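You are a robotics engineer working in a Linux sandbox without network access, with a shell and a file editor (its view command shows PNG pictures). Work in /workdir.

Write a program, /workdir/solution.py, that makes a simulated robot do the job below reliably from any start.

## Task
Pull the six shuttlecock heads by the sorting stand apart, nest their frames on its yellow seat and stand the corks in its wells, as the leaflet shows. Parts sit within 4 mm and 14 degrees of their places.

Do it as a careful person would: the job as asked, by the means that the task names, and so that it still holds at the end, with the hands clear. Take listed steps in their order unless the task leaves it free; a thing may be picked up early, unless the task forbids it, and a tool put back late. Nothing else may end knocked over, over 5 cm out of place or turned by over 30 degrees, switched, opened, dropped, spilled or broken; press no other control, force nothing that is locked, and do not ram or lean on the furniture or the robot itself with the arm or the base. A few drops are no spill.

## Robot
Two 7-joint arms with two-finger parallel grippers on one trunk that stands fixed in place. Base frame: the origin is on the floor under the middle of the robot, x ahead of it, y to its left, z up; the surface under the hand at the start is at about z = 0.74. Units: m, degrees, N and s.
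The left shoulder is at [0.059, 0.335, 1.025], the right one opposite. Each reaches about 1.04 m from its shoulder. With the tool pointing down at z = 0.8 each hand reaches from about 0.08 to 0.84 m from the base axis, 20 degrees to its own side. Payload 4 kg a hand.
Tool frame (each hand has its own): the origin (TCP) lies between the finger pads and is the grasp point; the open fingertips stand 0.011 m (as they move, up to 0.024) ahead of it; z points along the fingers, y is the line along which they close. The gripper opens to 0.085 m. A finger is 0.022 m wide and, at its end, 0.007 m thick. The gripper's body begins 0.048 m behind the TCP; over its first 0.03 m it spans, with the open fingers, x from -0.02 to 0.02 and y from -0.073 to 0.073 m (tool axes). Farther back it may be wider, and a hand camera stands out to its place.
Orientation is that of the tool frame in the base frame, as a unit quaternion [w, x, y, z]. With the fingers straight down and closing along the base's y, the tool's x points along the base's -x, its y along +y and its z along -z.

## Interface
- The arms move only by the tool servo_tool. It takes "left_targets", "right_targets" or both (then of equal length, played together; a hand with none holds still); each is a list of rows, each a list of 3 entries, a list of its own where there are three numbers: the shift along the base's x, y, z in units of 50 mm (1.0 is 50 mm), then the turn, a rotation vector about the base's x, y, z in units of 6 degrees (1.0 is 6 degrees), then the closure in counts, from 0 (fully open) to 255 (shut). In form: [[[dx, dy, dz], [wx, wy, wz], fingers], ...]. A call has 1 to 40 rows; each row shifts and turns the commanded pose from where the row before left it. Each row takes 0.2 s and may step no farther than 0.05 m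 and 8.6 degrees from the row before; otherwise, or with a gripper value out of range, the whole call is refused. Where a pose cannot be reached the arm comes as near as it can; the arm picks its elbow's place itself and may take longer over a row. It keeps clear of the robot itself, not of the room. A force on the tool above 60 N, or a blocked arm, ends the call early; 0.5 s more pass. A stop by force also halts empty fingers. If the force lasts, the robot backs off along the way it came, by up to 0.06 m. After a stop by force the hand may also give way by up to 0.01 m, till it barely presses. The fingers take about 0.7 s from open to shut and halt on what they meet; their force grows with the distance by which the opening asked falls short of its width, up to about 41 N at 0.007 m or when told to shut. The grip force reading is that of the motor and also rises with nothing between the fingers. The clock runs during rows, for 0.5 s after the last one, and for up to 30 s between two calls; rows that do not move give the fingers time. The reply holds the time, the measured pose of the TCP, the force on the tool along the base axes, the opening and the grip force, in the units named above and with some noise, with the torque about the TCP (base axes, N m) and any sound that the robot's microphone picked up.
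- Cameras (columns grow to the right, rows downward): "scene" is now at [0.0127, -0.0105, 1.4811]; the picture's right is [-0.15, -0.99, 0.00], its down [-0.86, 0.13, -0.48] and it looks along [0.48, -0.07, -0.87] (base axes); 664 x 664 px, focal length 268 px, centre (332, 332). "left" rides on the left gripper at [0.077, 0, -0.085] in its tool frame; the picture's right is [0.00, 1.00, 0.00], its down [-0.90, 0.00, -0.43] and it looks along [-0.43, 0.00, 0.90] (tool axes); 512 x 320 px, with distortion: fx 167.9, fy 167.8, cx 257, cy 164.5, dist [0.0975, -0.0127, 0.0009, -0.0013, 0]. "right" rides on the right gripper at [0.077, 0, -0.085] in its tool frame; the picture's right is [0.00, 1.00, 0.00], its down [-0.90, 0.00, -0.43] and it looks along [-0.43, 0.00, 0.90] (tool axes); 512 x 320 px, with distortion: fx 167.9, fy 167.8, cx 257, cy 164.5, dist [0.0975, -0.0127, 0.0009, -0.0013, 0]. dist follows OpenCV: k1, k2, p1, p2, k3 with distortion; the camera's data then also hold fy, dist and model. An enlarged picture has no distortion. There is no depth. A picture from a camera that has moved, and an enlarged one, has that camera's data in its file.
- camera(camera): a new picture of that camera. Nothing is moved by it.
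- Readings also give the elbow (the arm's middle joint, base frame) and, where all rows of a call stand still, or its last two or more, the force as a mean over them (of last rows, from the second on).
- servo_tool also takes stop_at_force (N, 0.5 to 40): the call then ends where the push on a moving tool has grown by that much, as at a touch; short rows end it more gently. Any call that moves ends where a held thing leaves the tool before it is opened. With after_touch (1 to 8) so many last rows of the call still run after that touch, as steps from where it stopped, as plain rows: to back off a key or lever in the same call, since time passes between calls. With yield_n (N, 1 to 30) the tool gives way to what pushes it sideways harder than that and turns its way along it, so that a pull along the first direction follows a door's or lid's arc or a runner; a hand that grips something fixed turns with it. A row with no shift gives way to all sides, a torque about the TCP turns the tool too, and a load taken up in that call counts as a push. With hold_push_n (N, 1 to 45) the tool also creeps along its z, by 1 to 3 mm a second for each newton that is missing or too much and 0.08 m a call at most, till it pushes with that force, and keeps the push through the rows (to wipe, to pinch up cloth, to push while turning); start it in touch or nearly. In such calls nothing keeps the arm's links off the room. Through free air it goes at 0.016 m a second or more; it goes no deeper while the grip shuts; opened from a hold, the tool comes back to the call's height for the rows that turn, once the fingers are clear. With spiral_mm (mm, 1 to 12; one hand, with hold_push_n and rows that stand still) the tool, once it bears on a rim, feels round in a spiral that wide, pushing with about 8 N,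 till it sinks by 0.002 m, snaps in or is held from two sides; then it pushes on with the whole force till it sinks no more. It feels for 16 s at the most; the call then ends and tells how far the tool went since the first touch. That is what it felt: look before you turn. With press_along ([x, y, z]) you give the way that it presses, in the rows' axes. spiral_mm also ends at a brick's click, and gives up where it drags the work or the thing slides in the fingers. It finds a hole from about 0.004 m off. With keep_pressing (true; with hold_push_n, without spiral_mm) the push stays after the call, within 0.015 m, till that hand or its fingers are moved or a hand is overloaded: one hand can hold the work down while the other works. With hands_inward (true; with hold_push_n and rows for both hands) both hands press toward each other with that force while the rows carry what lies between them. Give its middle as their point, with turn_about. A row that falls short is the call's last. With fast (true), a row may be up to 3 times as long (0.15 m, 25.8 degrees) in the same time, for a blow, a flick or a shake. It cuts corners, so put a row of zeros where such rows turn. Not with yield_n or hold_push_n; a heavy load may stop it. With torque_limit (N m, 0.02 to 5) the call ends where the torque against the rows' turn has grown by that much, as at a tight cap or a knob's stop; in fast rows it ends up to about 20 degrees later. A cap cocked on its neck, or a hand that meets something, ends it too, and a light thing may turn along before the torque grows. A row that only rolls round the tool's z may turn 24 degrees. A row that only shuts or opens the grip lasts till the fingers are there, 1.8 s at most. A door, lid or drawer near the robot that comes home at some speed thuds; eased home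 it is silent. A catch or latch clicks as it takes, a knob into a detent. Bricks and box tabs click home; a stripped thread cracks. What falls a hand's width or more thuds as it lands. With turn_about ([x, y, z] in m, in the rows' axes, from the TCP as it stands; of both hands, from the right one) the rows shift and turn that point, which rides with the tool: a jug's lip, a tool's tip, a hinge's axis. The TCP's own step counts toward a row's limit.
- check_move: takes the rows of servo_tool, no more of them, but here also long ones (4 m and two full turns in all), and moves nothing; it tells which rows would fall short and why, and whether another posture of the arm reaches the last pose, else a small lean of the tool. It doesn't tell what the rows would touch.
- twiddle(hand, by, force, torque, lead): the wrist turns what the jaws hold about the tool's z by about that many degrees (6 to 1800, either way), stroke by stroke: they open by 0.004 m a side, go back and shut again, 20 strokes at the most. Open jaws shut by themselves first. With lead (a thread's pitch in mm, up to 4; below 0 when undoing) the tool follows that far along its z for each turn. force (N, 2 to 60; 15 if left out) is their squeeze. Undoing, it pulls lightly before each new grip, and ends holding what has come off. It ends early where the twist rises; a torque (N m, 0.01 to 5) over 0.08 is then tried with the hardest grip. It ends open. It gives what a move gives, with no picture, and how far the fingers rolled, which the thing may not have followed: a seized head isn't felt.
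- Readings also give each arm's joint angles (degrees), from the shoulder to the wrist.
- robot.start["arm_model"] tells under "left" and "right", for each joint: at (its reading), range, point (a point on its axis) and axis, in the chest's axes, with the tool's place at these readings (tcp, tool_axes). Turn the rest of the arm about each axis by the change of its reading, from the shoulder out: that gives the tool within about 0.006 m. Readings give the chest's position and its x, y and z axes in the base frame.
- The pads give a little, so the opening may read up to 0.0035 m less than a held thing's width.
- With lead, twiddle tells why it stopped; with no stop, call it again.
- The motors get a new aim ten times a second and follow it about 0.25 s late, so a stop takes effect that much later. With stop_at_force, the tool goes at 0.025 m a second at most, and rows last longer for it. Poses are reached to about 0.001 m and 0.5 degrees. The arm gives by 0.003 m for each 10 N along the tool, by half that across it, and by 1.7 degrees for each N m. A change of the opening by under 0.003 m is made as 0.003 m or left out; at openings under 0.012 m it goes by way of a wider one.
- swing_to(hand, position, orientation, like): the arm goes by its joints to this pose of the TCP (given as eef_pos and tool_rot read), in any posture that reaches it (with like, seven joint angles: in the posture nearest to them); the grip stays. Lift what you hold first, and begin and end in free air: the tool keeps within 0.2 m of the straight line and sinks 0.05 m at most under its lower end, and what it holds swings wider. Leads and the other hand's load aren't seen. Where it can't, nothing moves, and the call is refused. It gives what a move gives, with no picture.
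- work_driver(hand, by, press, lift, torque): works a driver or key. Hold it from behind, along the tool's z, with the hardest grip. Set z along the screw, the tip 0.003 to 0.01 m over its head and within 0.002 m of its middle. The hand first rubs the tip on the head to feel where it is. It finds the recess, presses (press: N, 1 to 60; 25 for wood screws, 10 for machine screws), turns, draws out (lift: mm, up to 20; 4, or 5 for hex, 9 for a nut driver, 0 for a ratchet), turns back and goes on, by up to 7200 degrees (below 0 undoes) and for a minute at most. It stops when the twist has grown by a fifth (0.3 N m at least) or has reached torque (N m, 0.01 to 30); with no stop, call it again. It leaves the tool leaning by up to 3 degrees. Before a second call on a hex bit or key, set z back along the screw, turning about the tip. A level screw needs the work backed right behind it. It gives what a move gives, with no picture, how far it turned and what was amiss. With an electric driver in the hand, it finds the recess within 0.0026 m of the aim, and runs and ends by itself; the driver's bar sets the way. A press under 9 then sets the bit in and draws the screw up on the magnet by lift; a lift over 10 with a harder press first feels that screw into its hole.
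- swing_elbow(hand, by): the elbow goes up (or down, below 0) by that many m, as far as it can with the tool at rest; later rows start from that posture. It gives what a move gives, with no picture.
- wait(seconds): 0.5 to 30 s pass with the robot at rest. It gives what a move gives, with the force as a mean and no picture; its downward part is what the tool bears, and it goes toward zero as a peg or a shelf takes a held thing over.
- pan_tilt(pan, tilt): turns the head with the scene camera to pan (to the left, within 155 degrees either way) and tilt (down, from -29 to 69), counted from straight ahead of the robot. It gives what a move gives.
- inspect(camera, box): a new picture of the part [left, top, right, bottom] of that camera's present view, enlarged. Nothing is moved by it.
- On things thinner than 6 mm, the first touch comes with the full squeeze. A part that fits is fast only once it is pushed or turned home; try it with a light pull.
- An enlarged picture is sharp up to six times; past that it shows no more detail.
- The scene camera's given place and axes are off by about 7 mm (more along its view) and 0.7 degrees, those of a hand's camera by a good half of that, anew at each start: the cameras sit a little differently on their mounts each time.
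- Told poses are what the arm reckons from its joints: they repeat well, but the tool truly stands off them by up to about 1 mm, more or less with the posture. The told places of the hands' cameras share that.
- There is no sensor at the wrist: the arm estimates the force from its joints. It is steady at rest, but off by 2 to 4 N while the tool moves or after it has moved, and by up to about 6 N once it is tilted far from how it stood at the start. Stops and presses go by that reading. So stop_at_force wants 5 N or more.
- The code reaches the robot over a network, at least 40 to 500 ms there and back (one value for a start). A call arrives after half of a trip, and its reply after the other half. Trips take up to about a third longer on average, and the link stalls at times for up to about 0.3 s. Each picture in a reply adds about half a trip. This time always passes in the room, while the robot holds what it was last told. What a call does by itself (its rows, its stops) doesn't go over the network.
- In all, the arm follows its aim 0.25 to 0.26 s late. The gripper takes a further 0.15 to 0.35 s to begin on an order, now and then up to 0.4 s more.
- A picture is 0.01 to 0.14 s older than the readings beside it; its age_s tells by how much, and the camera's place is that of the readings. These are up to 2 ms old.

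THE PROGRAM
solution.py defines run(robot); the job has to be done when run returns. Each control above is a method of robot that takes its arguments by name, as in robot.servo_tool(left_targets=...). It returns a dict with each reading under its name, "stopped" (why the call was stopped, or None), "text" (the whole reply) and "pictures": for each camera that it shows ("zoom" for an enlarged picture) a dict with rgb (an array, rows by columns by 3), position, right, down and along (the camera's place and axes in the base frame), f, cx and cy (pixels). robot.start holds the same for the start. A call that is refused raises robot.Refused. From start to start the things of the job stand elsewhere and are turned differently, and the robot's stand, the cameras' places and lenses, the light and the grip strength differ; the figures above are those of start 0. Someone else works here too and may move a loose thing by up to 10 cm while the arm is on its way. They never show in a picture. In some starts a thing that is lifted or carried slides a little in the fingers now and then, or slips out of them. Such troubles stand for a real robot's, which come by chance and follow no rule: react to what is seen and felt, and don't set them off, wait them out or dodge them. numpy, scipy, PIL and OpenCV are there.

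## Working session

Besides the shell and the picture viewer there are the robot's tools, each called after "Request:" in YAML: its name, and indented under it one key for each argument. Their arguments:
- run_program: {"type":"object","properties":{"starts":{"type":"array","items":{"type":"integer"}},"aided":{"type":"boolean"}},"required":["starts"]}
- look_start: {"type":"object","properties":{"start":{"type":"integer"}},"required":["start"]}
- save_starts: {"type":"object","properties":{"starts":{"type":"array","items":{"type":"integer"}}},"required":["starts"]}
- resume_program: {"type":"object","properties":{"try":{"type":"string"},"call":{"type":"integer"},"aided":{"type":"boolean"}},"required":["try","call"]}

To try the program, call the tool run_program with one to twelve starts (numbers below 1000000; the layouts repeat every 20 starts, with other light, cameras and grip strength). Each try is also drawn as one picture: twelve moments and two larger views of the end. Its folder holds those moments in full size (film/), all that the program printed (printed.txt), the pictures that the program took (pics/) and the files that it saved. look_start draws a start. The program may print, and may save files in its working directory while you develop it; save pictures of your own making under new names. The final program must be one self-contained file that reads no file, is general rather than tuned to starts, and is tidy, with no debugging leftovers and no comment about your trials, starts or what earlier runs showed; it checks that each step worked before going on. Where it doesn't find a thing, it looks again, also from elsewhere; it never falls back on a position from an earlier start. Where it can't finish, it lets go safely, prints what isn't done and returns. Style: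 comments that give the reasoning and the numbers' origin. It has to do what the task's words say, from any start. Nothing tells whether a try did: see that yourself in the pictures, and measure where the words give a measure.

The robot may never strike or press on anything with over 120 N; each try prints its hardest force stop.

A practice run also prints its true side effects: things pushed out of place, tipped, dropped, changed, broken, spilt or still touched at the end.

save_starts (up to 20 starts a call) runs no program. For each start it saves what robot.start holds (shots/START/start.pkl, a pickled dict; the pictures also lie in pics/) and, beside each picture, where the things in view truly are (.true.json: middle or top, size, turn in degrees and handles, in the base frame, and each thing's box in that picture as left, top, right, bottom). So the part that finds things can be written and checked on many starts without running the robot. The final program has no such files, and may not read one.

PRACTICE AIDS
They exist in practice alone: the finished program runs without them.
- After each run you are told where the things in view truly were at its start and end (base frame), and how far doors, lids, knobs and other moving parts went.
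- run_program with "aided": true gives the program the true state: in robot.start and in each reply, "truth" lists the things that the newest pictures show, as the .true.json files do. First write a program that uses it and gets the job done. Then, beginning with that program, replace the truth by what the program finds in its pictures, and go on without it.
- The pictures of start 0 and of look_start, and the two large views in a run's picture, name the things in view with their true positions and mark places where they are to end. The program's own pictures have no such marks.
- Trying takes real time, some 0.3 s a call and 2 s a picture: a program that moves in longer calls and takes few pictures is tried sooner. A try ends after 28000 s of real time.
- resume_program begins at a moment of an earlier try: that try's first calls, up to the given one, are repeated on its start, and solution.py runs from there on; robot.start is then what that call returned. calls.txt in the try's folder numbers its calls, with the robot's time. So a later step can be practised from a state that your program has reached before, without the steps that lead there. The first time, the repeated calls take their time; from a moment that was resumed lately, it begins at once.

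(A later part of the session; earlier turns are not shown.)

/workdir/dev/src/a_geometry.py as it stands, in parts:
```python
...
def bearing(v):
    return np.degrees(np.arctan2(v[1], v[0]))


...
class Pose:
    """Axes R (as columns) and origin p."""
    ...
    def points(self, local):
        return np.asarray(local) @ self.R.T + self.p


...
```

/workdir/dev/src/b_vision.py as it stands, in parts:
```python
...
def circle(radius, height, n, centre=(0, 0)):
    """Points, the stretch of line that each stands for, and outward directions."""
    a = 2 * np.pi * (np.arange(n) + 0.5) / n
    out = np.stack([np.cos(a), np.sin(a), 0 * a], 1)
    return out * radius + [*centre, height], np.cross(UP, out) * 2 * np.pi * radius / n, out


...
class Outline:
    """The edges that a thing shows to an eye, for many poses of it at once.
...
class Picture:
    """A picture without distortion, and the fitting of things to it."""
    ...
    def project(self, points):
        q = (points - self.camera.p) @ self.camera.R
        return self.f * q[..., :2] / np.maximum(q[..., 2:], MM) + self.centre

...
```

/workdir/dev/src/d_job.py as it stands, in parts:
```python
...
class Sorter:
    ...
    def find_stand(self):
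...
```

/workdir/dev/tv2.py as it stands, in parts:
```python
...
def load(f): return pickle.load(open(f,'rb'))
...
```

```bash
cd /workdir/dev && cat src/d_job.py
```

```text
# --------------------------------------------------------------------------------------- job

SEEN = 0.45           # share of its outline that a part must show to be believed
PLAY = 0.012          # the fingers open this much wider than a part, which is located to 2 mm
HAND_GAP = 0.22       # between the hands, in y: each camera stands out by 0.106
MEETING_TILT = 42     # the head's tilt for the pull, at which both hands lean about equally
PLATE_TOP = TABLE + PLATE_HEIGHT * MM


def grip_site(part):
    """Where along its axis a part is gripped, and how wide it is there."""
    if part.kind == "frame":
        # By the ring, unless that lies on the table; then by the disc above the stem.
        return (0.008, 0.026) if part.rest == 180 else (0.038, 0.039)
    return (0.012 if part.kind == "head" else 0.0165), 0.026


def grip_styles(part, purpose):
    """Yaw, lean and bite (how far the tips pass the grip site) of each way to take a part.

    The fingers always close across the part's axis. At a yaw equal to the part's heading the
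    camera is on the side of its foot, and a positive lean brings the hand toward its top.
    """
    bites = (5.5 * MM, 2.5 * MM)
    if purpose == "pull":
        # The frame's side stays free for the other hand; the short bite clears the stand's plate.
        ways, bites = [(0, 0), (0, -10), (0, 10), (0, -20)], (8 * MM, 3 * MM)
    elif purpose == "turn":
        # The turn is shared between taking and setting down, so the hand never comes near
        # lying flat. What stands on its head is laid on its side first.
        by = part.tilt - (90 if part.rest == 180 else 0)
        ways = [(0, 0.55 * by), (0, 0.46 * by), (180, -0.44 * by), (0, 0.66 * by),
                (180, -0.55 * by)]
    elif purpose == "move":
        ways = [(flip, lean) for lean in (0, 20, -20, 35, -35) for flip in (0, 180)]
    else:
        ways = [(0, 0)]
        if part.kind == "cork":
            bites = (0.5 * MM,)         # the tips then stay 4 mm above a well's rim
    headings = [bearing(part.axis)] if part.rest % 180 else range(0, 360, 15)
    for (rank, (flip, lean)), heading in itertools.product(enumerate(ways), headings):
        for shallow, bite in enumerate(bites):
            yield 0.3 * rank + 2 * shallow, heading + flip, lean, bite


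def holding(held, tilt, yaw, spot):
    """The tool's pose, at this yaw, that has a held part in this tilt on this spot, or None."""
    angle = np.degrees(np.arctan2(held.axis[0], -held.axis[2]))
    lean = angle - np.copysign(tilt, angle)
    if not LEANS[0] <= lean <= LEANS[1]:
        return None
    R = pointing_down(yaw, lean)
    if tilt == 0:
        R = turned(shortest_turn(R @ held.axis, UP)) @ R
    return Pose(R, (Pose(R, np.zeros(3)) @ held).drop_to(spot))


def facing_away(hand, position, turn=0):
    """The tool straight down here, this far turned from the middle of its last joint."""
    return Pose(pointing_down(bearing(SHOULDER[hand] - position) + turn), position)


class Sorter:
    """Keeps track of the parts and does the job step by step."""

    def __init__(self, robot):
        self.rig = Rig(robot)
        self.stand = self.table = None
        self.heights = self.ceiling = None      # maps: of the things, and for travel above them
        self.loose = []                         # parts that are not yet sorted
        self.nested = []                        # frames on the seat, from the bottom up
        self.wells = [None] * COUNT             # the cork in each well
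        self.held = {}                          # hand: its part, in the tool's axes
        self.setbacks = 0                       # since the last step that worked
        self.random = np.random.default_rng(0)

    # ---- the stand and the cameras

    def find_stand(self):
        for hand in SIDE:
            self.rig.move(hand, [self.home(hand)], step=0.05)
        for pan, tilt in ((0, 60), (30, 55), (-30, 55), (0, 40)):
            picture = self.rig.turn_head(pan, tilt)
            stand = picture.find_stand()
            if stand:
                self.stand = Thing("stand", turned(bearing(stand.R[:, 0]) * UP),
                                   picture.at_height(picture.project(stand.p), PLATE_TOP))
                return
        raise Setback("the stand is nowhere to be seen")

    @property
    def stand_middle(self):
        return self.stand.points(MM * corners(PLATE)).mean(0)

    def viewpoint(self, hand, target, turn):
        """A pose from which the hand's camera has the whole stand in view around this target."""
        toward = unit((SHOULDER[hand] - target) * [1, 1, 0])
        views = [(back, facing_away(hand, target + 0.16 * UP + back * toward, turn))
                 for back in (0.02, 0.06, 0.1, 0.14, 0.18)]
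        return min(views, key=lambda view: view[0] / 0.04 + strain(hand, view[1]))[1]

    def calibrate(self):
        """Finds the stand's place together with the mounting errors of the three cameras.

        The stand is level and lies on the table. A hand sees it from two opposite sides, where
        an error of its camera shifts it in opposite ways; the scene camera then follows.
        """
        self.map_table().settle()
        self.update_heights()
        marks = MM * np.vstack([corners(PLATE), corners(PLATE) + WELL_HEIGHT * UP])
        sightings = []

        def sight(camera):
            picture = self.rig.look_over(camera, self.stand.points(1.3 * marks))
            stand = picture.find_stand()
            if stand:
                sightings.append((camera, picture.camera,
                                  unit((picture.camera.inverse() @ stand).points(marks))))
            return stand is not None

        sight("scene")
        for hand in SIDE:
            good = 0
            for turn in (90, -90, 0, 135, -135):
                self.hover(hand, self.viewpoint(hand, self.stand_middle, turn))
                good += sight(hand)
                if good == 2:
                    break
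            else:
                raise Setback(f"the {hand} camera does not find the stand")
            self.go_home(hand)

        def unpack(x):
            fixes = {camera: Pose(turned(fix[3:]), fix[:3] * MM)
                     for camera, fix in zip(("scene", *SIDE), x[3:].reshape(3, 6))}
            return Thing("stand", turned(x[2] * UP), [x[0] * MM, x[1] * MM, PLATE_TOP]), fixes

        def misfit(x):
            # The mountings are good to 7 mm and 0.7 degrees, or half of that; a mark to 0.4 mm.
            stand, fixes = unpack(x)
            errors = [x[3:] / np.repeat([5, 0.5, 3, 0.3, 3, 0.3], 3)]
            for camera, place, rays in sightings:
                q = ((place @ fixes[camera]).inverse() @ stand).points(marks)
                errors.append(np.cross(q, rays).ravel() / (0.4 * MM))
            return np.concatenate(errors)

        start = [*self.stand.p[:2] / MM, bearing(self.stand.R[:, 0])] + [0] * 18
        self.stand, self.rig.correction = unpack(least_squares(misfit, start).x)

    # ---- the parts

    @property
    def sorted_parts(self):
        return self.nested + [cork for cork in self.wells if cork]

    def map_table(self):
        # The heads lie within 0.35 m of the stand, and may be moved by another 0.1 m.
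        view = self.stand_middle + [[-0.12, 0.46, 0], [-0.12, -0.46, 0], [-0.32, 0, 0]]
        self.table = Table(self.rig.look_over("scene", view), self.stand)
        return self.table

    def update_heights(self, but=None):
        parts = self.loose + self.sorted_parts
        self.heights = self.table.heights([part for part in parts if part is not but])
        # Travel keeps 12 mm above all within half a row's length, and always above a frame.
        tops = cv2.dilate(self.table.heights(parts), disc(0.022))
        self.ceiling = np.maximum(tops, TABLE + 0.04) + 0.012

    def survey(self):
        """Brings the map and the list of loose parts up to date, with both hands out of view."""
        for hand in SIDE:
            self.go_home(hand)
        table = self.map_table()
        self.loose = [part for part in self.loose if table.picture.rate(part)[0].match > SEEN]
        for part in self.loose + self.sorted_parts:
            table.explain(part)
        table.pale &= np.linalg.norm(table.CELLS - self.stand_middle, axis=-1) < 0.48
        close_up = None
        while True:
            # Frames are mostly holes, so pale cells within 8 mm count as one patch.
            _, labels = cv2.connectedComponents(np.uint8(grown(table.pale, 0.004)))
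            areas = np.bincount(labels[table.pale], minlength=1) * (table.CELL / MM) ** 2
            if areas.max() < 120:       # square mm; the least that a part shows is twice that
                break
            patch = labels == np.argmax(areas)
            patch &= np.linalg.norm(table.CELLS - table.CELLS[patch][0], axis=-1) < 0.08
            spots = table.CELLS[::2, ::2][patch[::2, ::2]] * [1, 1, 0] + TABLE * UP
            if close_up is None or not close_up.shows(spots + lattice(0.031, 0.03)[:, None]).all():
                close_up = self.rig.look("scene", spots.mean(0), 0.18)      # about sixfold
            part, _ = close_up.find_part(spots)
            fresh = all(np.linalg.norm(part.middle - known.middle) > 0.015 for known in self.loose)
            if part.match > SEEN and fresh and (table.shadow(part.skin) & table.pale).any():
                self.loose.append(part)
                table.explain(part)
            else:
                table.pale &= ~patch
        table.settle()
        self.update_heights()

    def look_closely(self, hand, tool, part):
        """Finds the part again, from 60 mm behind the pose in which it is to be gripped."""
        self.rig.opening[hand] = FULL_OPENING
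        self.hover(hand, tool.shifted(-0.06 * tool.axis))
        picture = self.rig.look(hand, part.middle, 0.05)
        spot = np.append(part.middle[:2], part.skin[:, 2].min())
        found, _ = picture.find_part(spot + lattice(0.016, 0.002))
        self.loose.remove(part)
        if found.match < SEEN:
            raise Setback(f"the {part.kind} is no longer where it was")
        self.loose.append(found)
        return found

    def examine(self, hand, camera=None):
        """Measures how the part sits in the fingers, between which it can slide and swivel."""
        if self.rig.width(hand) < 0.015:
            raise Setback(f"the {hand} hand lost its part")
        tool = self.rig.pose(hand)
        part, pad = tool @ self.held[hand], tool.points([0, 0, 0.017])
        picture = self.rig.look(camera or hand, part.middle, 0.042)
        swivels = [turned(angle * tool.R[:, 1]) for angle in range(-40, 41, 4)]
        guess, _ = picture.best_of([part.at(R @ part.R, pad + R @ (part.p - pad)) for R in swivels],
                                   lattice(0.0125, 0.002, tool.R[:, 0], tool.axis), 1.5 * MM, 24)

        def off_centre(thing):
            held = tool.inverse() @ thing
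            return np.array([held.axis[1] / np.radians(2), held.middle[1] / MM])

        def off_expected(thing):
            return np.concatenate([off_centre(thing), (thing.middle - part.middle) / MM,
                                   (thing.axis - part.axis) / np.radians(3)])

        # It is taken to have slid only if that fits clearly better than its staying put.
        (stayed, score), (slid, slid_score) = (picture.refine(part, off_expected),
                                               picture.refine(guess, off_centre))
        self.held[hand] = tool.inverse() @ (slid if slid_score > score + 15 else stayed)
        return max(score, slid_score)

    # ---- moving about

    def home(self, hand):
        """Beside the scene camera's view, and above everything on the table."""
        return facing_away(hand, np.array([0.43, SIDE[hand] * 0.48, 1.03]))

    def go_home(self, hand):
        if np.linalg.norm(self.rig.pose(hand).p - self.home(hand).p) > 0.02:
            self.hover(hand, self.home(hand))
            self.rig.untangle(hand, self.home(hand))

    def clearance(self, tool, skin, heights):
        points = tool.points(skin)
        return np.min(points[:, 2] - self.table.value(heights, points))

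    def route(self, hand, goal):
        """Up, across and down again, to the goal or as low above it as travel is safe."""
        if hand in self.held:
            width = self.rig.width(hand)
            skin = np.vstack([hand_skin(width, width), self.held[hand].skin])
        else:
            skin = hand_skin(0.026, FULL_OPENING)
        here = self.rig.pose(hand)
        safe = [tool.p[2] - self.clearance(tool, skin, self.ceiling)
                for tool in [here] + self.rig.sweep(hand, here, goal)]
        route = [here.raised_to(max(safe)), goal.raised_to(max(safe)), goal.raised_to(safe[-1])]
        if route[1].p[2] - route[2].p[2] < 0.01:
            route.pop()
        return route if route[0].p[2] > here.p[2] + 2 * MM else route[1:]

    def hover(self, hand, goal):
        self.rig.move(hand, self.route(hand, goal), step=0.035 if hand in self.held else 0.048)

    def fits(self, hand, tool, skin):
        """Whether the hand, with this skin, can be at this pose among the things."""
        gap = SIDE[hand] * (tool.p[1] - self.rig.pose(OTHER[hand]).p[1])
        near = self.rig.pose(OTHER[hand]).p[2] < 1.0 and gap < HAND_GAP
        return (not near and strain(hand, tool) < np.inf
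                and self.clearance(tool, skin, self.heights) > 1.5 * MM)

    def reachable(self, hand, tool):
        return self.rig.can_follow(hand, self.route(hand, tool) + [tool])

    def ranked(self, options):
        """Sorts by the cost in front; after a setback, chance makes for a different attempt."""
        return sorted(options, key=lambda option: option[0] + self.setbacks * self.random.random())

    # ---- taking a part

    def grips(self, part, purpose, hands=SIDE):
        """The hands and tool poses that can take this part, the easiest first."""
        station, width = grip_site(part)
        skin, options = hand_skin(width, width + PLAY), []
        for cost, yaw, lean, bite in grip_styles(part, purpose):
            R = pointing_down(yaw, lean)
            tool = Pose(R, part.p + station * part.axis - (fingertip(width) - bite) * R[:, 2])
            for hand in hands:
                by = wrap(yaw - attitude(self.rig.pose(hand))[1])
                options.append((cost + strain(hand, tool) + abs(by) / 180, hand, tool))
        return ((hand, tool) for _, hand, tool in self.ranked(options)
                if self.fits(hand, tool, skin))

    def plan_grip(self, part, purpose, hands=SIDE):
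        self.update_heights(but=part)
        if purpose == "sort":
            place = self.place_for(part.kind)
            hands = [hand for hand in hands
                     if strain(hand, facing_away(hand, place + 0.1 * UP)) < np.inf]
        for hand, tool in itertools.islice(self.grips(part, purpose, hands), 8):
            if self.reachable(hand, tool):
                return hand, tool
        return None

    def take(self, hand, tool, part):
        width = grip_site(part)[1]
        self.rig.opening[hand] = width + PLAY
        self.hover(hand, tool)
        self.rig.feel(hand, tool, -UP, force=8, slow=0.006)
        if self.rig.pose(hand).p[2] > tool.p[2] + 2.5 * MM:
            raise Setback(f"the fingers met something above the {part.kind}")
        self.rig.set_fingers(hand, 0)
        if not -4 * MM < self.rig.width(hand) - width < (9 if part.rest == 180 else 3) * MM:
            self.rig.set_fingers(hand, width + PLAY)
            raise Setback(f"the fingers missed the {part.kind}")
        self.loose.remove(part)
        self.held[hand] = self.rig.pose(hand).inverse() @ part

    # ---- setting a part down

    def aim(self, hand, place, skin):
        tool = holding(self.held[hand], *place)
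        return tool if tool and self.fits(hand, tool, skin) else None

    def set_down(self, hand, places, too_high):
        """Puts the held part at the first of places() that works, by touch; returns the part.

        A place is the part's tilt, the tool's yaw and the spot that the part is to rest on.
        """
        width = self.rig.width(hand)
        skin, place = hand_skin(width, width + PLAY), None
        for _ in range(4):
            tool = place and self.aim(hand, place, skin)
            if not tool:
                options = ((place, self.aim(hand, place, skin)) for place in places())
                options = itertools.islice((option for option in options if option[1]), 12)
                place, tool = next((option for option in options
                                    if self.reachable(hand, option[1])), (None, None))
            if not tool:
                raise Setback(f"there is no place for the {self.held[hand].kind}")
            self.hover(hand, tool)
            before = self.held[hand]
            self.examine(hand)
            tool = self.aim(hand, place, skin)
            if tool and np.abs(self.held[hand].axis - before.axis).max() < 0.1:
                break
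        else:
            raise Setback(f"the {self.held[hand].kind} does not stay put in the fingers")
        # Aim too deep, but not so deep that the fingers would land.
        deeper = min(12 * MM, self.clearance(tool, skin, self.heights))
        self.rig.feel(hand, tool.shifted(-deeper * UP), -UP, force=6, slow=deeper + 0.01)
        if self.rig.pose(hand).p[2] > tool.p[2] + too_high:
            raise Setback(f"the {self.held[hand].kind} met something above its place")
        part = self.rig.pose(hand) @ self.held.pop(hand)
        self.rig.set_fingers(hand, width + PLAY)
        return part

    def parking_places(self, hand):
        """Places on free table: upright if the grip allows it, else lying ready for the next grip."""
        held, table, here = self.held[hand], self.table, self.rig.pose(hand)
        spots = table.CELLS[::6, ::6].reshape(-1, 3) * [1, 1, 0] + TABLE * UP
        room = table.value(distance_within(table.free & (self.heights == TABLE)), spots)
        edge = table.value(distance_within(table.top), spots)
        usable = (room > (0.05 if held.kind == "head" else 0.036)) & (edge > 0.055)
        usable &= np.linalg.norm(spots - self.stand_middle, axis=1) < 0.36
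        # Best are spots with room, well in from the edge, near by and in reach of both hands.
        far = np.maximum(*(np.linalg.norm(spots - at, axis=1) for at in SHOULDER.values())) > 0.71
        cost = ((np.maximum(0.055 - room, 0) / 0.012) ** 2 + (np.maximum(0.09 - edge, 0) / 0.02) ** 2
                + np.linalg.norm(spots - here.p, axis=1) / 0.15 + 3 * far)
        spots = [spot for _, spot in self.ranked(zip(cost[usable], spots[usable]))]
        tilts = {"cork": (0, 79, 92), "frame": (0, 76, 92), "head": (82, 92, 55)}[held.kind]
        for tilt in tilts:
            if not holding(held, tilt, 0, np.zeros(3)):
                continue
            for spot in spots:
                tools = [(yaw, holding(held, tilt, yaw, spot)) for yaw in range(0, 360, 30)]
                costs = [strain(hand, tool) + abs(wrap(yaw - attitude(here)[1])) / 120
                         for yaw, tool in tools]
                for cost, (yaw, tool) in self.ranked(zip(costs, tools)):
                    part = tool @ held
                    if cost < 5 and (tilt == 0 or any(self.grips(part, self.purpose(part)))):
                        yield tilt, yaw, spot

    def park(self, hand):
        part = self.set_down(hand, lambda: self.parking_places(hand), too_high=6 * MM)
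        spot = np.append(part.middle[:2], TABLE)
        self.loose.append(resting(part.kind, part.rest, bearing(part.axis), spot))
        self.update_heights()

    # ---- pulling a head apart

    def meeting_spot(self):
        """Where both hands work at ease, above table that would catch a falling part."""
        spots = np.array([(x, y, TABLE) for x in np.arange(0.35, 0.53, 0.02)
                          for y in (0, 0.03, -0.03)])
        edge = self.table.value(distance_within(self.table.top), spots)
        room = self.table.value(distance_within(self.table.free), spots)
        return spots[np.argmax(np.minimum(edge, 0.14) + np.minimum(room, 0.07) - 0.1 * spots[:, 0])]

    def pull_apart(self, hand):
        """The holding hand and its helper lean apart in a V; the helper draws the frame off."""
        helper, yaw, spot = OTHER[hand], -90 * SIDE[hand], self.meeting_spot()
        # The whole V tips away from the robot, which keeps both wrists well bent.
        tipped = Pose(turned(22 * Y), spot + 0.07 * UP)
        leaning = tipped.R @ pointing_down(yaw, MEETING_TILT)

        def on_ring(back=0.0):
            head = self.rig.pose(hand) @ self.held[hand]
            ring = (FRAME_FOOT_IN_HEAD + RING_MIDDLE) * MM
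            # The tips pass the ring by 7 mm; the camera is on the inside of the V.
            return Pose(turned(shortest_turn(leaning[:, 2], -head.axis)) @ leaning,
                        head.p + (ring + fingertip(0.039) - 0.007 + back) * head.axis)

        self.hover(hand, tipped @ holding(self.held[hand], MEETING_TILT, yaw, np.zeros(3)))
        self.rig.opening[helper] = 0.06
        self.hover(helper, on_ring(back=0.05))
        self.examine(hand, camera=helper)
        grip = on_ring()
        if self.held[hand].match < 0.3 or angle_between(grip.axis, leaning[:, 2]) > 20:
            raise Setback("the head sits askew in the fingers")
        self.rig.move(helper, [on_ring(back=0.025)], step=0.02)
        trouble = self.rig.feel(helper, grip, grip.axis, force=10, slow=0.004)
        if not trouble:
            self.rig.set_fingers(helper, 0)
            trouble = abs(self.rig.width(helper) - 0.039) > 3 * MM
        if not trouble:
            head_in = {h: self.rig.pose(h).inverse() @ self.rig.pose(hand) @ self.held[hand]
                       for h in SIDE}
            # The stem is 5 mm long, but the arms give some 20 mm before it pops out.
            pull = self.rig.sweep(helper, grip, grip.shifted(-0.05 * grip.axis), step=0.004)
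            self.rig.play(helper, pull)
            gripping = [h for h in SIDE if self.rig.width(h) > 0.015]
            drawn = (grip.p - self.rig.pose(helper).p) @ grip.axis
            trouble = len(gripping) == 2 and drawn < 0.04
        if trouble:
            self.rig.set_fingers(helper, 0.06)
            self.rig.move(helper, [grip.shifted(-0.06 * grip.axis)], step=0.02)
            raise Setback("the frame did not come off")
        cork, frame = head_in[hand], head_in[helper]
        self.held = {hand: Thing("cork", cork.R, cork.p),
                     helper: Thing("frame", frame.R, frame.p + FRAME_FOOT_IN_HEAD * MM * frame.axis)}
        if len(gripping) == 1:
            # One hand has slipped off: the other holds either its own part or the whole head.
            h = gripping[0]
            score, part = self.examine(h), self.held[h]
            self.held[h] = head_in[h]
            if self.examine(h) < score:
                self.held[h] = part
        if len(gripping) < 2:
            raise Setback("a hand slipped off in the pull")
        self.hover(hand, Pose(pointing_down(yaw), spot + SIDE[hand] * (HAND_GAP + 0.01) * Y))
        self.park(helper)
        self.go_home(helper)
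        self.park(hand)

    # ---- sorting

    def place_for(self, kind):
        """Where the foot of the next frame or cork belongs."""
        if kind == "cork":
            return self.stand.points(MM * np.append(WELLS[self.wells.index(None)], 0))
        return self.stand.p + (FIRST_FRAME_FOOT + NEST_PITCH * len(self.nested)) * MM * UP

    def sort(self, hand):
        kind = self.held[hand].kind
        place = self.place_for(kind)

        def places():
            tools = [(yaw, holding(self.held[hand], 0, yaw, place)) for yaw in range(0, 360, 15)]
            now = attitude(self.rig.pose(hand))[1]
            options = [(strain(hand, tool) + abs(wrap(yaw - now)) / 120, yaw)
                       for yaw, tool in tools if tool]
            return ((0, yaw, place) for _, yaw in self.ranked(options))

        part = self.set_down(hand, places, too_high=3.5 * MM)
        self.loose.append(part)
        self.update_heights()
        tool = self.rig.pose(hand)
        self.hover(hand, tool.shifted(0.05 * UP))
        picture = self.rig.look(hand, part.middle, 0.045)
        found, _ = picture.refine(picture.best_of([part], lattice(0.0045, 0.001), MM, 24)[0])
        self.loose[-1] = found
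        if found.match < 0.3 or np.linalg.norm(found.p - place) > 3.5 * MM or found.tilt > 10:
            raise Setback(f"the {kind} does not sit in its place")
        self.loose.pop()
        if kind == "frame":
            self.nested.append(found)
        else:
            self.wells[self.wells.index(None)] = found

    # ---- the whole job

    @staticmethod
    def purpose(part):
        if part.kind == "head":
            return "pull" if part.rest == 82 else "turn"
        return "turn" if part.rest else "sort"

    def due(self):
        """The loose parts whose turn it is: fallen ones, then heads, frames and corks."""
        def stage(part):
            return 0 if self.purpose(part) == "turn" else 1 + ("head", "frame", "cork").index(part.kind)

        first = min(map(stage, self.loose))
        return [part for _, part in self.ranked((np.linalg.norm(part.p[:2]) / 0.1, part)
                                                for part in self.loose if stage(part) == first)]

    def step(self):
        """Does one thing with one part; if it can't be got at as it is, it is moved first."""
        parts = self.due()
        for part, purpose in [(p, self.purpose(p)) for p in parts] + [(p, "move") for p in parts]:
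            plan = self.plan_grip(part, purpose)
            if plan:
                break
        else:
            raise Setback(f"no hand can get at the {parts[0].kind}")
        seen = self.look_closely(*plan, part)
        if (seen.kind, seen.rest) != (part.kind, part.rest):
            return
        plan = self.plan_grip(seen, purpose, hands=plan[:1])
        if not plan:
            raise Setback(f"there is no room to grip the {seen.kind}")
        self.take(*plan, seen)
        {"pull": self.pull_apart, "sort": self.sort}.get(purpose, self.park)(plan[0])

    def free_hands(self):
        """Sets down what is still held, after the empty hands have made way."""
        self.held = {hand: part for hand, part in self.held.items() if self.rig.width(hand) > 0.015}
        for hand in sorted(SIDE, key=lambda hand: hand in self.held):
            if hand in self.held:
                self.park(hand)
            self.go_home(hand)

    def work(self):
        self.find_stand()
        self.calibrate()
        for _ in range(70):             # 24 steps do the job if nothing goes wrong
            try:
                self.free_hands()
                self.survey()
                if not self.loose:
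                    return
                self.step()
                self.setbacks = 0
            except Setback as setback:
                print(f"Trying again: {setback}.")
                self.setbacks += 1
                if self.setbacks > 6:
                    return


def run(robot):
    sorter = Sorter(robot)
    sorter.work()
```

```bash
cd /workdir/dev && cat debug.py; ls /workdir/runs /workdir; ls /workdir/dev
```

```text
# ---- development only
import time as _time, traceback as _tb, pickle as _pk
np.set_printoptions(precision=1, suppress=True, linewidth=200)
def _d(t): return '%s m%s t%.0f h%.0f q%.2f'%(t.kind,(t.middle*1000).round(1) if t.kind!='stand' else (t.p*1000).round(1),t.tilt,bearing(t.axis),t.match)
_S={}
def _wrap(cls,name,after):
    f=getattr(cls,name)
    def g(self,*a,**k):
        r=f(self,*a,**k); after(self,r,*a,**k); return r
    setattr(cls,name,g)
def _T(rig): return 't%.0f'%rig.reading['time']
_wrap(Sorter,'calibrate',lambda s,r:print(_T(s.rig),'stand',s.stand.p*1000,'%.2f'%bearing(s.stand.R[:,0]),{k:(v.p*1000,Rotation.from_matrix(v.R).as_rotvec()*1000) for k,v in s.rig.correction.items()}))
def _sv(s,r):
    _S['n']=_S.get('n',0)+1
    print(_T(s.rig),'SURVEY',_S['n'],' '.join('%s%d:%.2f'%(t.kind[0],t.rest,s.table.picture.rate(t)[0].match) for t in s.loose),'nested',len(s.nested),'wells',sum(c is not None for c in s.wells))
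    h=s.heights; im=cv2.applyColorMap(np.uint8(np.clip((h-TABLE)/0.12,0,1)**0.6*255),cv2.COLORMAP_JET); im[~s.table.top]//=3
    cv2.imwrite('map%02d.png'%_S['n'],im[::-1,::-1])
_wrap(Sorter,'survey',_sv)
def _lo(self,camera,points):
    reply=self.robot.inspect(camera=camera,box=self.box_around(camera,points)); _S['truth']=reply.get('truth'); _S['shot']=reply['pictures']['zoom']; _S['cam']=camera
    return Picture(reply['pictures']['zoom'],self.correction[camera])
Rig.look_over=_lo
def _true(t):
    T=_S.get('truth')
    if not T: return ''
    k='cork' if t.kind=='cork' else 'frame'; c=t.p+t.axis*{'cork':0.0115,'frame':0.02,'head':0.038}[t.kind]
    T=[x for x in T if x['name']=='used '+k]
    if not T: return 'TRUE none'
    x=min(T,key=lambda x:np.linalg.norm(np.array(x['centre'])-c)); e=(c-x['centre'])*1000; dt=t.tilt-x.get('tilt',0)
    return ('TRUE' if np.abs(e).max()<2 and abs(dt)<4 else 'TRUE!!')+' e%s dt%.0f'%(e,dt)
def _dump(s,what,**k):
    _S['k']=_S.get('k',0)+1; pk=lambda t:(getattr(t,'kind',None),t.R,t.p)
    _pk.dump(dict(shot=_S['shot'],cam=_S['cam'],corr=pk(s.rig.correction[_S['cam']]),truth=_S['truth'],**{a:pk(b) for a,b in k.items()}),open('%s%03d.pkl'%(what,_S['k']),'wb')); return '#%d'%_S['k']
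def _J(s,hand): return 'J%s P%s'%(np.array(s.rig.reading[hand+'_joint angles']).round().astype(int),(np.array(posture(hand,s.rig.pose(hand)))*[100,1,1,1]).round().astype(int))
_wrap(Sorter,'look_closely',lambda s,r,hand,tool,part:print('  close',hand,_d(r),'d',(r.middle-part.middle)*1000,'%.0f'%angle_between(r.axis,part.axis),_true(r)))
_wrap(Sorter,'take',lambda s,r,hand,tool,part:print('  take',hand,'lean %.0f'%(angle_between(tool.axis,-UP)),'w',s.rig.width(hand),_J(s,hand)))
_ex=Sorter.examine
def _examine(s,hand,camera=None):
    b=s.held.get(hand); r=_ex(s,hand,camera); a=s.held[hand]
    print('  exam',hand,a.kind,'d',(a.middle-b.middle)*1000,'ang %.1f q%.2f'%(angle_between(a.axis,b.axis),a.match),_true(s.rig.pose(hand)@a),_dump(s,'exam',tool=s.rig.pose(hand),held=b),_J(s,hand),_J(s,camera) if camera else ''); return r
Sorter.examine=_examine
_ut=Rig.untangle
def _untangle(s,hand,pose):
    j=s.reading[hand+'_joint angles']
    if abs(j[4])>40 or j[5]<30: print('   HOME posture',hand,j)
    _ut(s,hand,pose)
Rig.untangle=_untangle
_pl=Rig.play
def _play(s,hand,poses,**k):
    r=_pl(s,hand,poses,**k); t=s.reading['text']
    extra=[l for l in t.split('\n') if l.startswith('heard')]
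    if 'changed by as much' in (r or ''): _S.setdefault('stops',[]).append(round(float((poses[-1].p-s.pose(hand).p)[2]*1000),1))
    elif r or extra: print('    ',hand,'stop:',(r or '')[:120],extra,'left',(poses[-1].p-s.pose(hand).p)*1000,'F',s.reading[hand+'_wrist_force'])
    return r
Rig.play=_play
_cf=Rig.can_follow
def _can(s,hand,route):
    r=_cf(s,hand,route)
    if not r: print('    unreachable',hand,route[-1].p*1000,np.array(posture(hand,route[-1])),'lean %.0f strain %.1f'%(angle_between(route[-1].axis,-UP),strain(hand,route[-1])))
    return r
Rig.can_follow=_can
_wrap(Sorter,'set_down',lambda s,r,hand,*a,**k:print('  down',hand,_d(r),'low %.1f'%(r.skin[:,2].min()*1000),'lean %.0f'%angle_between(s.rig.pose(hand).axis,-UP),_S.pop('stops',None)))
_wrap(Sorter,'sort',lambda s,r,hand:(lambda t:print('  sorted',_d(t),_true(t),_dump(s,'sort',part=t)))((s.nested+[c for c in s.wells if c])[-1]))
_run=run
def run(robot):
    t=_time.process_time()
    try: _run(robot)
    except Exception: print(_tb.format_exc())
    print('cpu %.0f'%(_time.process_time()-t))
/workdir:
dev
pics
runs
shots
solution.py
start0

/workdir/runs:
002_start0
003_start0
004_start0
005_start0
006_start0
007_start0
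007_start1
007_start12
007_start17
007_start19
007_start2
007_start3
007_start5
007_start6
007_start7
007_start8
007_start9
008_start0
009_start0
010_start0
011_start0
012_start0
012_start13
build.sh
cal1.py
cal2.py
cal3.py
cal4.py
debug.py
e1.py
e2.py
e3.py
e4.py
e5.py
e6.py
e7.py
e8.py
final.py
lib0.py
m.png
m2.png
mont.py
sheet.png
sheet.py
src
t1.py
t2.py
t3.py
t4.py
tk.py
tv1.py
tv2.py
vis.py
```

```bash
cd /workdir/runs && cut -c1-260 012_start13/printed.txt | head -40; ls 012_start13 012_start13/pics | head -60; echo; cut -c1-260 012_start0/printed.txt | head -40; cat ../dev/tv1.py ../dev/mont.py
```

```text
t40 stand [621.  172.8 748. ] -0.27 {'scene': (array([-3.8,  6.4, -6.9]), array([ 8.9, -7.1,  2.8])), 'left': (array([  0.7,   1. , -14.7]), array([-1.4, -0.8,  0.4])), 'right': (array([-6.5,  0.8,  4.6]), array([-0.5, -2.6,  7.6]))}
t40 SURVEY 1 h82:0.62 h82:0.74 h82:0.74 h82:0.74 c79:0.95 h82:0.52 h82:0.74 nested 0 wells 0
Trying again: no hand can get at the cork.
t40 SURVEY 2 h82:0.62 h82:0.74 h82:0.75 h82:0.74 c79:0.95 h82:0.52 h82:0.74 nested 0 wells 0
Trying again: no hand can get at the cork.
t40 SURVEY 3 h82:0.62 h82:0.74 h82:0.75 h82:0.74 c79:0.95 h82:0.51 h82:0.74 nested 0 wells 0
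Trying again: no hand can get at the cork.
t40 SURVEY 4 h82:0.62 h82:0.74 h82:0.74 h82:0.74 c79:0.95 h82:0.52 h82:0.74 nested 0 wells 0
Trying again: no hand can get at the cork.
t40 SURVEY 5 h82:0.62 h82:0.75 h82:0.74 h82:0.74 c79:0.95 h82:0.51 h82:0.74 nested 0 wells 0
Trying again: no hand can get at the cork.
t40 SURVEY 6 h82:0.62 h82:0.74 h82:0.75 h82:0.74 c79:0.95 h82:0.51 h82:0.74 nested 0 wells 0
Trying again: no hand can get at the cork.
t40 SURVEY 7 h82:0.62 h82:0.74 h82:0.75 h82:0.74 c79:0.95 h82:0.52 h82:0.74 nested 0 wells 0
Trying again: no hand can get at the cork.
cpu 6
012_start13:
calls.txt
film
film.png
map01.png
map02.png
map03.png
map04.png
map05.png
map06.png
map07.png
pics
printed.txt
solution.py

012_start13/pics:
000_left.json
000_left.png
000_right.json
000_right.png
000_scene.json
000_scene.png
005_scene.json
005_scene.png
006_zoom.json
006_zoom.png
007_zoom.json
007_zoom.png
009_zoom.json
009_zoom.png
012_zoom.json
012_zoom.png
016_zoom.json
016_zoom.png
019_zoom.json
019_zoom.png
021_zoom.json
021_zoom.png
022_zoom.json
022_zoom.png
023_zoom.json
023_zoom.png
025_zoom.json
025_zoom.png
026_zoom.json
026_zoom.png
027_zoom.json
027_zoom.png
028_zoom.json
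028_zoom.png
029_zoom.json
029_zoom.png
030_zoom.json
030_zoom.png
031_zoom.json
031_zoom.png
032_zoom.json
032_zoom.png
033_zoom.json
033_zoom.png

t42 stand [469.6  22.3 748. ] 0.32 {'scene': (array([ 0.6, -1.4, -0.3]), array([  7.5,  -2. , -14. ])), 'left': (array([-0.7, -2.3,  3.7]), array([-4.1,  2.4,  0.4])), 'right': (array([-2.1, -0.3,  2.3]), array([-2.9,  0.2, -6.5]))}
t42 SURVEY 1 h82:0.74 h82:0.74 h82:0.74 h82:0.55 h82:0.65 h82:0.92 nested 0 wells 0
  close right head m[261.6 -99.7 755.8] t81 h-71 q0.79 d [ 2.2  2.  -0.7] 6 TRUE e[-0.5  0.9  0.1] dt-1
  take right lean 20 w 0.0261 J[ 51  42 -21 118  38  45   8] P[ 39 -22  40  25]
Traceback (most recent call last):
  File "solution.py", line 1427, in run
    try: _run(robot)
         ~~~~^^^^^^^
  File "solution.py", line 1358, in run
    sorter.work()
    ~~~~~~~~~~~^^
  File "solution.py", line 1347, in work
    self.step()
    ~~~~~~~~~^^
  File "solution.py", line 1328, in step
    {"pull": self.pull_apart, "sort": self.sort}.get(purpose, self.park)(plan[0])
    ~~~~~~~~~~~~~~~~~~~~~~~~~~~~~~~~~~~~~~~~~~~~~~~~~~~~~~~~~~~~~~~~~~~~^^^^^^^^^
  File "solution.py", line 1218, in pull_apart
    self.hover(hand, tipped @ holding(self.held[hand], MEETING_TILT, yaw, np.zeros(3)))
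                     ~~~~~~~^~~~~~~~~~~~~~~~~~~~~~~~~~~~~~~~~~~~~~~~~~~~~~~~~~~~~~~~~~
  File "solution.py", line 87, in __matmul__
    return other.at(self.R @ other.R, self.R @ other.p + self.p)
           ^^^^^^^^
AttributeError: 'NoneType' object has no attribute 'at'

cpu 4
import sys,glob,json,pickle,time
exec(open('src/a_geometry.py').read()+open('src/b_vision.py').read())
np.set_printoptions(precision=3,suppress=True)
I=Pose(np.eye(3),np.zeros(3))
def overlay(pic,things,sc=1,im=None):
    if im is None: im=cv2.resize(pic.rgb,None,fx=sc,fy=sc,interpolation=cv2.INTER_CUBIC)
    for t in things:
        e=Outline(t.kind,t.R[None],t.p[None],pic.camera.p,48)
        for uv,cc in zip(pic.project(e.points[0]),e.colour):
            cv2.circle(im,tuple(int(x) for x in ((uv+0.5)*sc-0.5)*16),10,[(255,0,0),(255,255,0),(255,0,255),(255,0,0),(0,255,255)][cc],-1,cv2.LINE_AA,4)
    return im
def load(f): return pickle.load(open(f,'rb'))
if __name__=='__main__':
    for s in range(20):
        pic=Picture(load(f'../shots/{s}/start.pkl')['pictures']['scene'],I); t=time.time(); st=pic.find_stand()
        print(s,None if st is None else (st.p,round(bearing(st.R[:,0]),1),round(st.match,2)),'%.1f'%(time.time()-t))
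    for f in ['sc','sz']+[f'st_{h}{i}' for h in('left','right') for i in(1,3,4)]:
        pic=Picture(load(f'../runs/010_start0/{f}.pkl'),I); st=pic.find_stand(); print(f,None if st is None else (st.p,round(bearing(st.R[:,0]),1),round(st.match,2)))
import sys, cv2, numpy as np, os
# mont.py out cols scale files...
out,cols,sc=sys.argv[1],int(sys.argv[2]),float(sys.argv[3]); ims=[]
for f in sys.argv[4:]:
    im=cv2.imread(f); im=cv2.resize(im,None,fx=sc,fy=sc,interpolation=cv2.INTER_AREA if sc<1 else cv2.INTER_CUBIC)
    cv2.putText(im,os.path.basename(f)[:-4],(3,14),0,0.5,(0,255,255),1); ims.append(im)
H=max(i.shape[0] for i in ims); W=max(i.shape[1] for i in ims)
S=np.zeros((H*((len(ims)+cols-1)//cols),W*cols,3),np.uint8)
for k,i in enumerate(ims): S[k//cols*H:k//cols*H+i.shape[0],k%cols*W:k%cols*W+i.shape[1]]=i
cv2.imwrite(out,S)
```

View /workdir/start0/pics/000_scene.png

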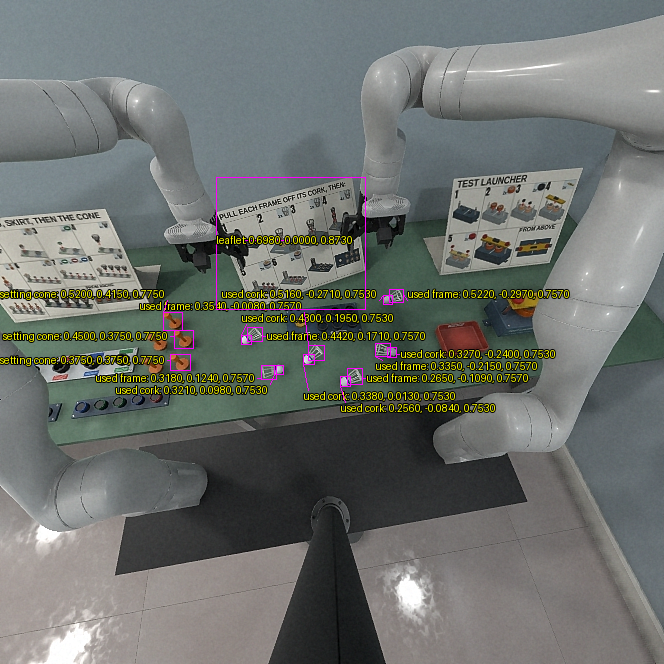

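```bash
cd /workdir/runs/012_start13/pics && python ../../../dev/mont.py /tmp/m.png 3 0.6 006_zoom.png 007_zoom.png 009_zoom.png 012_zoom.png 016_zoom.png 019_zoom.png 021_zoom.png 022_zoom.png 023_zoom.png; cat 009_zoom.json; cat ../calls.txt | cut -c1-200 | head -30; python -c "
import json
for t in json.load(open('/workdir/shots/13/pics/000_scene.true.json')): print(t)
" | cut -c1-250 | head -30
```

```text
{"position": [0.6294, 0.1631, 0.9879], "right": [0.9124, -0.4093, -0.0021], "down": [-0.3691, -0.8249, 0.4282], "along": [-0.177, -0.3899, -0.9037], "f": 234.7, "cx": 254.3, "cy": 214.9, "age_s": 0.028}1 4.6 s servo_tool
2 10.4 s servo_tool
3 11.7 s pan_tilt
4 11.8 s camera
5 12.6 s inspect
6 13.0 s inspect
7 15.9 s servo_tool
8 16.1 s inspect
9 21.5 s servo_tool
10 21.6 s inspect
11 26.2 s servo_tool
12 30.6 s servo_tool
13 30.7 s inspect
14 36.3 s servo_tool
15 36.4 s inspect
16 40.4 s servo_tool
17 40.6 s inspect
18 40.9 s inspect
19 41.4 s inspect
20 41.9 s inspect
21 42.4 s inspect
22 43.0 s inspect
23 43.5 s inspect
24 44.1 s inspect
25 44.7 s inspect
26 45.2 s inspect
27 45.7 s inspect
28 46.2 s inspect
29 46.7 s inspect
time_s
things
```

View /tmp/m.png

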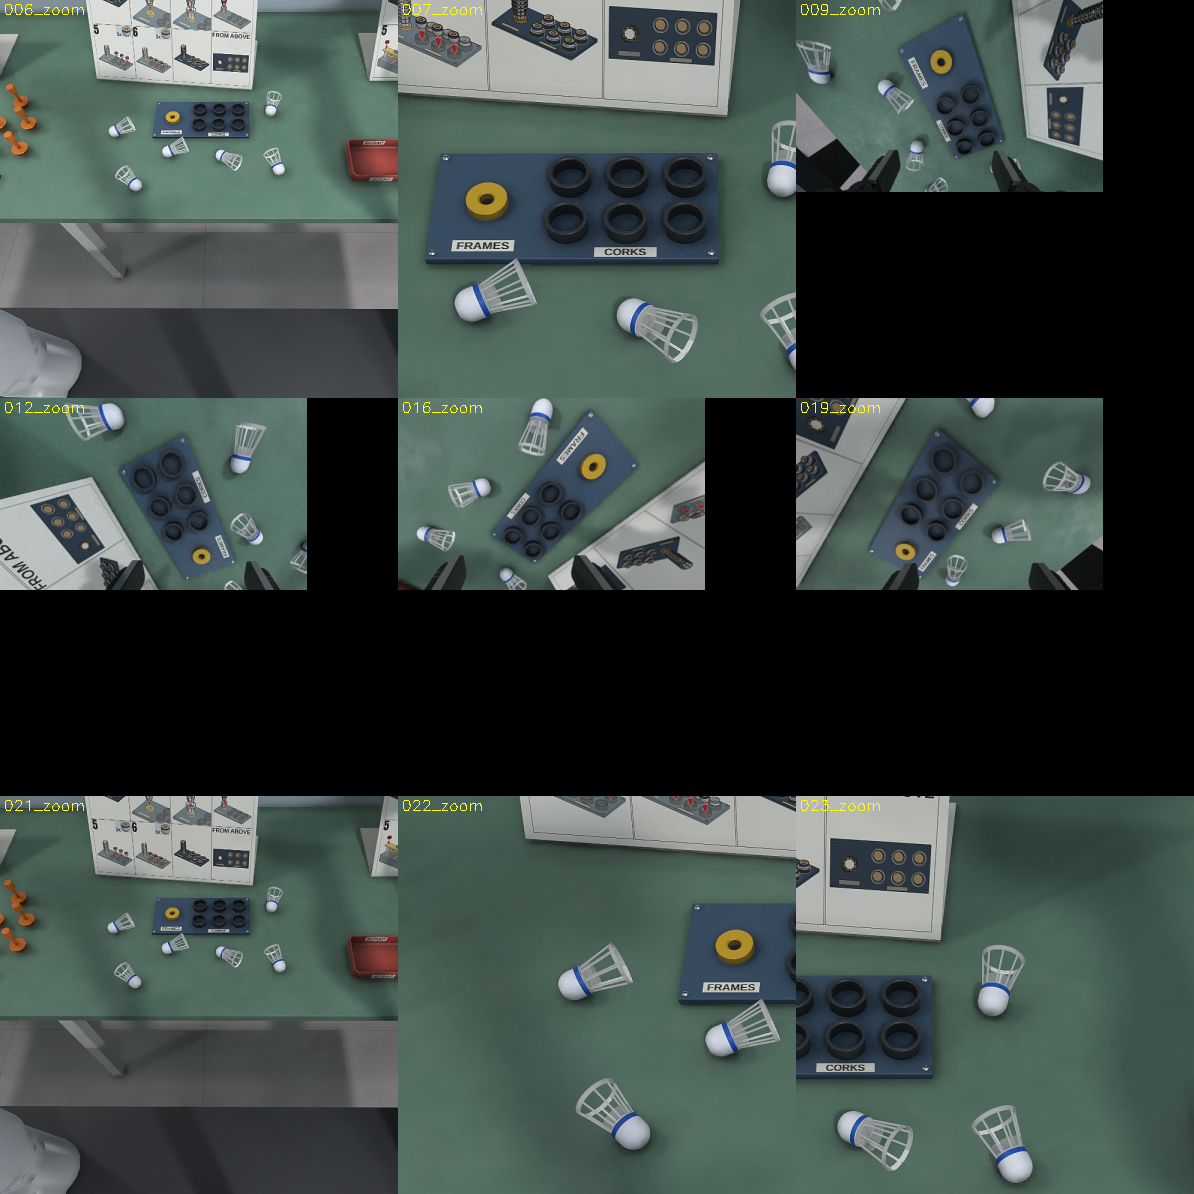

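```bash
cd /workdir/dev && cat > rp.py <<'EOF'
import sys,glob,json,pickle,time
exec(open('src/a_geometry.py').read()+open('src/b_vision.py').read()+open('src/c_robot.py').read()+open('src/d_job.py').read())
np.set_printoptions(precision=2,suppress=True,linewidth=200)
I=Pose(np.eye(3),np.zeros(3))
def shot(f):
    d=json.load(open(f+'.json')); d={k:(np.array(v) if isinstance(v,list) else v) for k,v in d.items()}
    d['rgb']=cv2.imread(f+'.png')[...,::-1].copy(); return d
def overlay(pic,things,sc=1,im=None):
    if im is None: im=cv2.resize(pic.rgb,None,fx=sc,fy=sc,interpolation=cv2.INTER_CUBIC)
    for t in things:
        e=Outline(t.kind,t.R[None],t.p[None],pic.camera.p,48)
        for uv,cc in zip(pic.project(e.points[0]),e.colour):
            cv2.circle(im,tuple(int(x) for x in ((uv+0.5)*sc-0.5)*16),14,[(255,0,0),(255,255,0),(255,0,255),(255,0,0),(0,255,255)][cc],-1,cv2.LINE_AA,4)
    return im
def save(f,im): cv2.imwrite(f,im[...,::-1])
def load(f): return pickle.load(open(f,'rb'))
def desc(t): return '%s m%s t%.0f h%.0f q%.2f'%(t.kind,(t.middle*1000).round(1) if t.kind!='stand' else (t.p*1000).round(1),t.tilt,bearing(t.axis) if t.kind!='stand' else bearing(t.R[:,0]),t.match)
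EOF
cat > t5.py <<'EOF'
exec(open('rp.py').read())
fs=[]
for n in ('007','009','012','016','019'):
    pic=Picture(shot(f'../runs/012_start13/pics/{n}_zoom'),I); st=pic.find_stand(); print(n,desc(st),pic.f,pic.camera.p)
    save(f'/tmp/o{n}.png',overlay(pic,[st],2 if n!='007' else 1))
d=json.load(open('/workdir/shots/13/pics/000_scene.true.json'))
for t in d['things']: print(t)
EOF
python t5.py | cut -c1-220; python mont.py /tmp/m.png 2 0.85 /tmp/o009.png /tmp/o012.png /tmp/o016.png /tmp/o019.png; cat ../runs/012_start13/pics/000_left.json
```

```text
007 stand m[623.6 162.7 738.6] t1 h-0 q0.94 1917.8 [ 0.01 -0.    1.48]
009 stand m[618.5 168.3 734.6] t0 h-0 q0.81 234.7 [0.63 0.16 0.99]
012 stand m[623.7 177.3 734.4] t1 h-0 q0.89 255.7 [0.57 0.03 0.99]
016 stand m[623.6 179.4 751.8] t0 h0 q0.88 242.2 [0.52 0.11 0.99]
019 stand m[616.2 166.7 752.4] t0 h0 q0.83 253.1 [ 0.61 -0.01  0.99]
{'name': 'used cork', 'centre': [0.576, 0.311, 0.753], 'size': [0.026, 0.026, 0.023], 'yaw': -65.0, 'tilt': 82, 'foot_top_z': [0.738, 0.767], 'box': [262, 313, 271, 323]}
{'name': 'used frame', 'centre': [0.587, 0.287, 0.757], 'size': [0.039, 0.039, 0.04], 'yaw': -65.0, 'tilt': 82, 'foot_top_z': [0.734, 0.779], 'box': [269, 308, 283, 321]}
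{'name': 'used cork', 'centre': [0.425, 0.236, 0.753], 'size': [0.026, 0.026, 0.023], 'yaw': 48.0, 'tilt': 82, 'foot_top_z': [0.738, 0.767], 'box': [270, 359, 282, 370]}
{'name': 'used frame', 'centre': [0.443, 0.255, 0.757], 'size': [0.039, 0.039, 0.04], 'yaw': 48.0, 'tilt': 82, 'foot_top_z': [0.734, 0.779], 'box': [261, 348, 278, 364]}
{'name': 'used cork', 'centre': [0.516, 0.175, 0.753], 'size': [0.026, 0.026, 0.023], 'yaw': -68.0, 'tilt': 82, 'foot_top_z': [0.738, 0.767], 'box': [302, 336, 312, 346]}
{'name': 'used frame', 'centre': [0.526, 0.151, 0.757], 'size': [0.039, 0.039, 0.04], 'yaw': -68.0, 'tilt': 82, 'foot_top_z': [0.734, 0.779], 'box': [310, 330, 325, 344]}
{'name': 'used cork', 'centre': [0.506, 0.049, 0.753], 'size': [0.026, 0.026, 0.023], 'yaw': -124.0, 'tilt': 82, 'foot_top_z': [0.738, 0.767], 'box': [346, 345, 356, 356]}
{'name': 'used frame', 'centre': [0.492, 0.027, 0.757], 'size': [0.039, 0.039, 0.04], 'yaw': -124.0, 'tilt': 82, 'foot_top_z': [0.734, 0.779], 'box': [351, 348, 369, 365]}
{'name': 'used cork', 'centre': [0.467, -0.084, 0.753], 'size': [0.026, 0.026, 0.023], 'yaw': 22.0, 'tilt': 82, 'foot_top_z': [0.738, 0.767], 'box': [393, 363, 404, 374]}
{'name': 'used frame', 'centre': [0.491, -0.074, 0.757], 'size': [0.039, 0.039, 0.04], 'yaw': 22.0, 'tilt': 82, 'foot_top_z': [0.734, 0.779], 'box': [387, 351, 402, 365]}
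{'name': 'used cork', 'centre': [0.64, -0.071, 0.753], 'size': [0.026, 0.026, 0.023], 'yaw': -14.0, 'tilt': 82, 'foot_top_z': [0.738, 0.767]}
{'name': 'used frame', 'centre': [0.666, -0.078, 0.757], 'size': [0.039, 0.039, 0.04], 'yaw': -14.0, 'tilt': 82, 'foot_top_z': [0.734, 0.779]}
{'name': 'setting cone', 'centre': [0.6, 0.525, 0.775], 'size': [0.037, 0.037, 0.07], 'yaw': 90.0, 'tilt': 0, 'foot_top_z': [0.74, 0.81], 'box': [192, 289, 207, 310]}
{'name': 'setting cone', 'centre': [0.525, 0.525, 0.775], 'size': [0.037, 0.037, 0.07], 'yaw': 90.0, 'tilt': 0, 'foot_top_z': [0.74, 0.81], 'box': [180, 308, 197, 329]}
{'name': 'setting cone', 'centre': [0.67, 0.565, 0.775], 'size': [0.037, 0.037, 0.07], 'yaw': 90.0, 'tilt': 0, 'foot_top_z': [0.74, 0.81], 'box': [189, 271, 204, 292]}
{'name': 'setting cone', 'centre': [0.6, 0.6, 0.775], 'size': [0.037, 0.037, 0.07], 'yaw': 90.0, 'tilt': 0, 'foot_top_z': [0.74, 0.81], 'box': [168, 286, 184, 307]}
{"position": [0.4946, 0.4194, 1.0851], "right": [-0.0008, 1.0, 0.0014], "down": [0.9021, 0.0002, 0.4316], "along": [0.4316, 0.0016, -0.9021], "f": 167.9, "cx": 257.0, "cy": 164.5, "fy": 167.8, "dist": [0.0975, -0.0127, 0.0009, -0.0013, 0], "model": "radial", "age_s": 0.029}
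```

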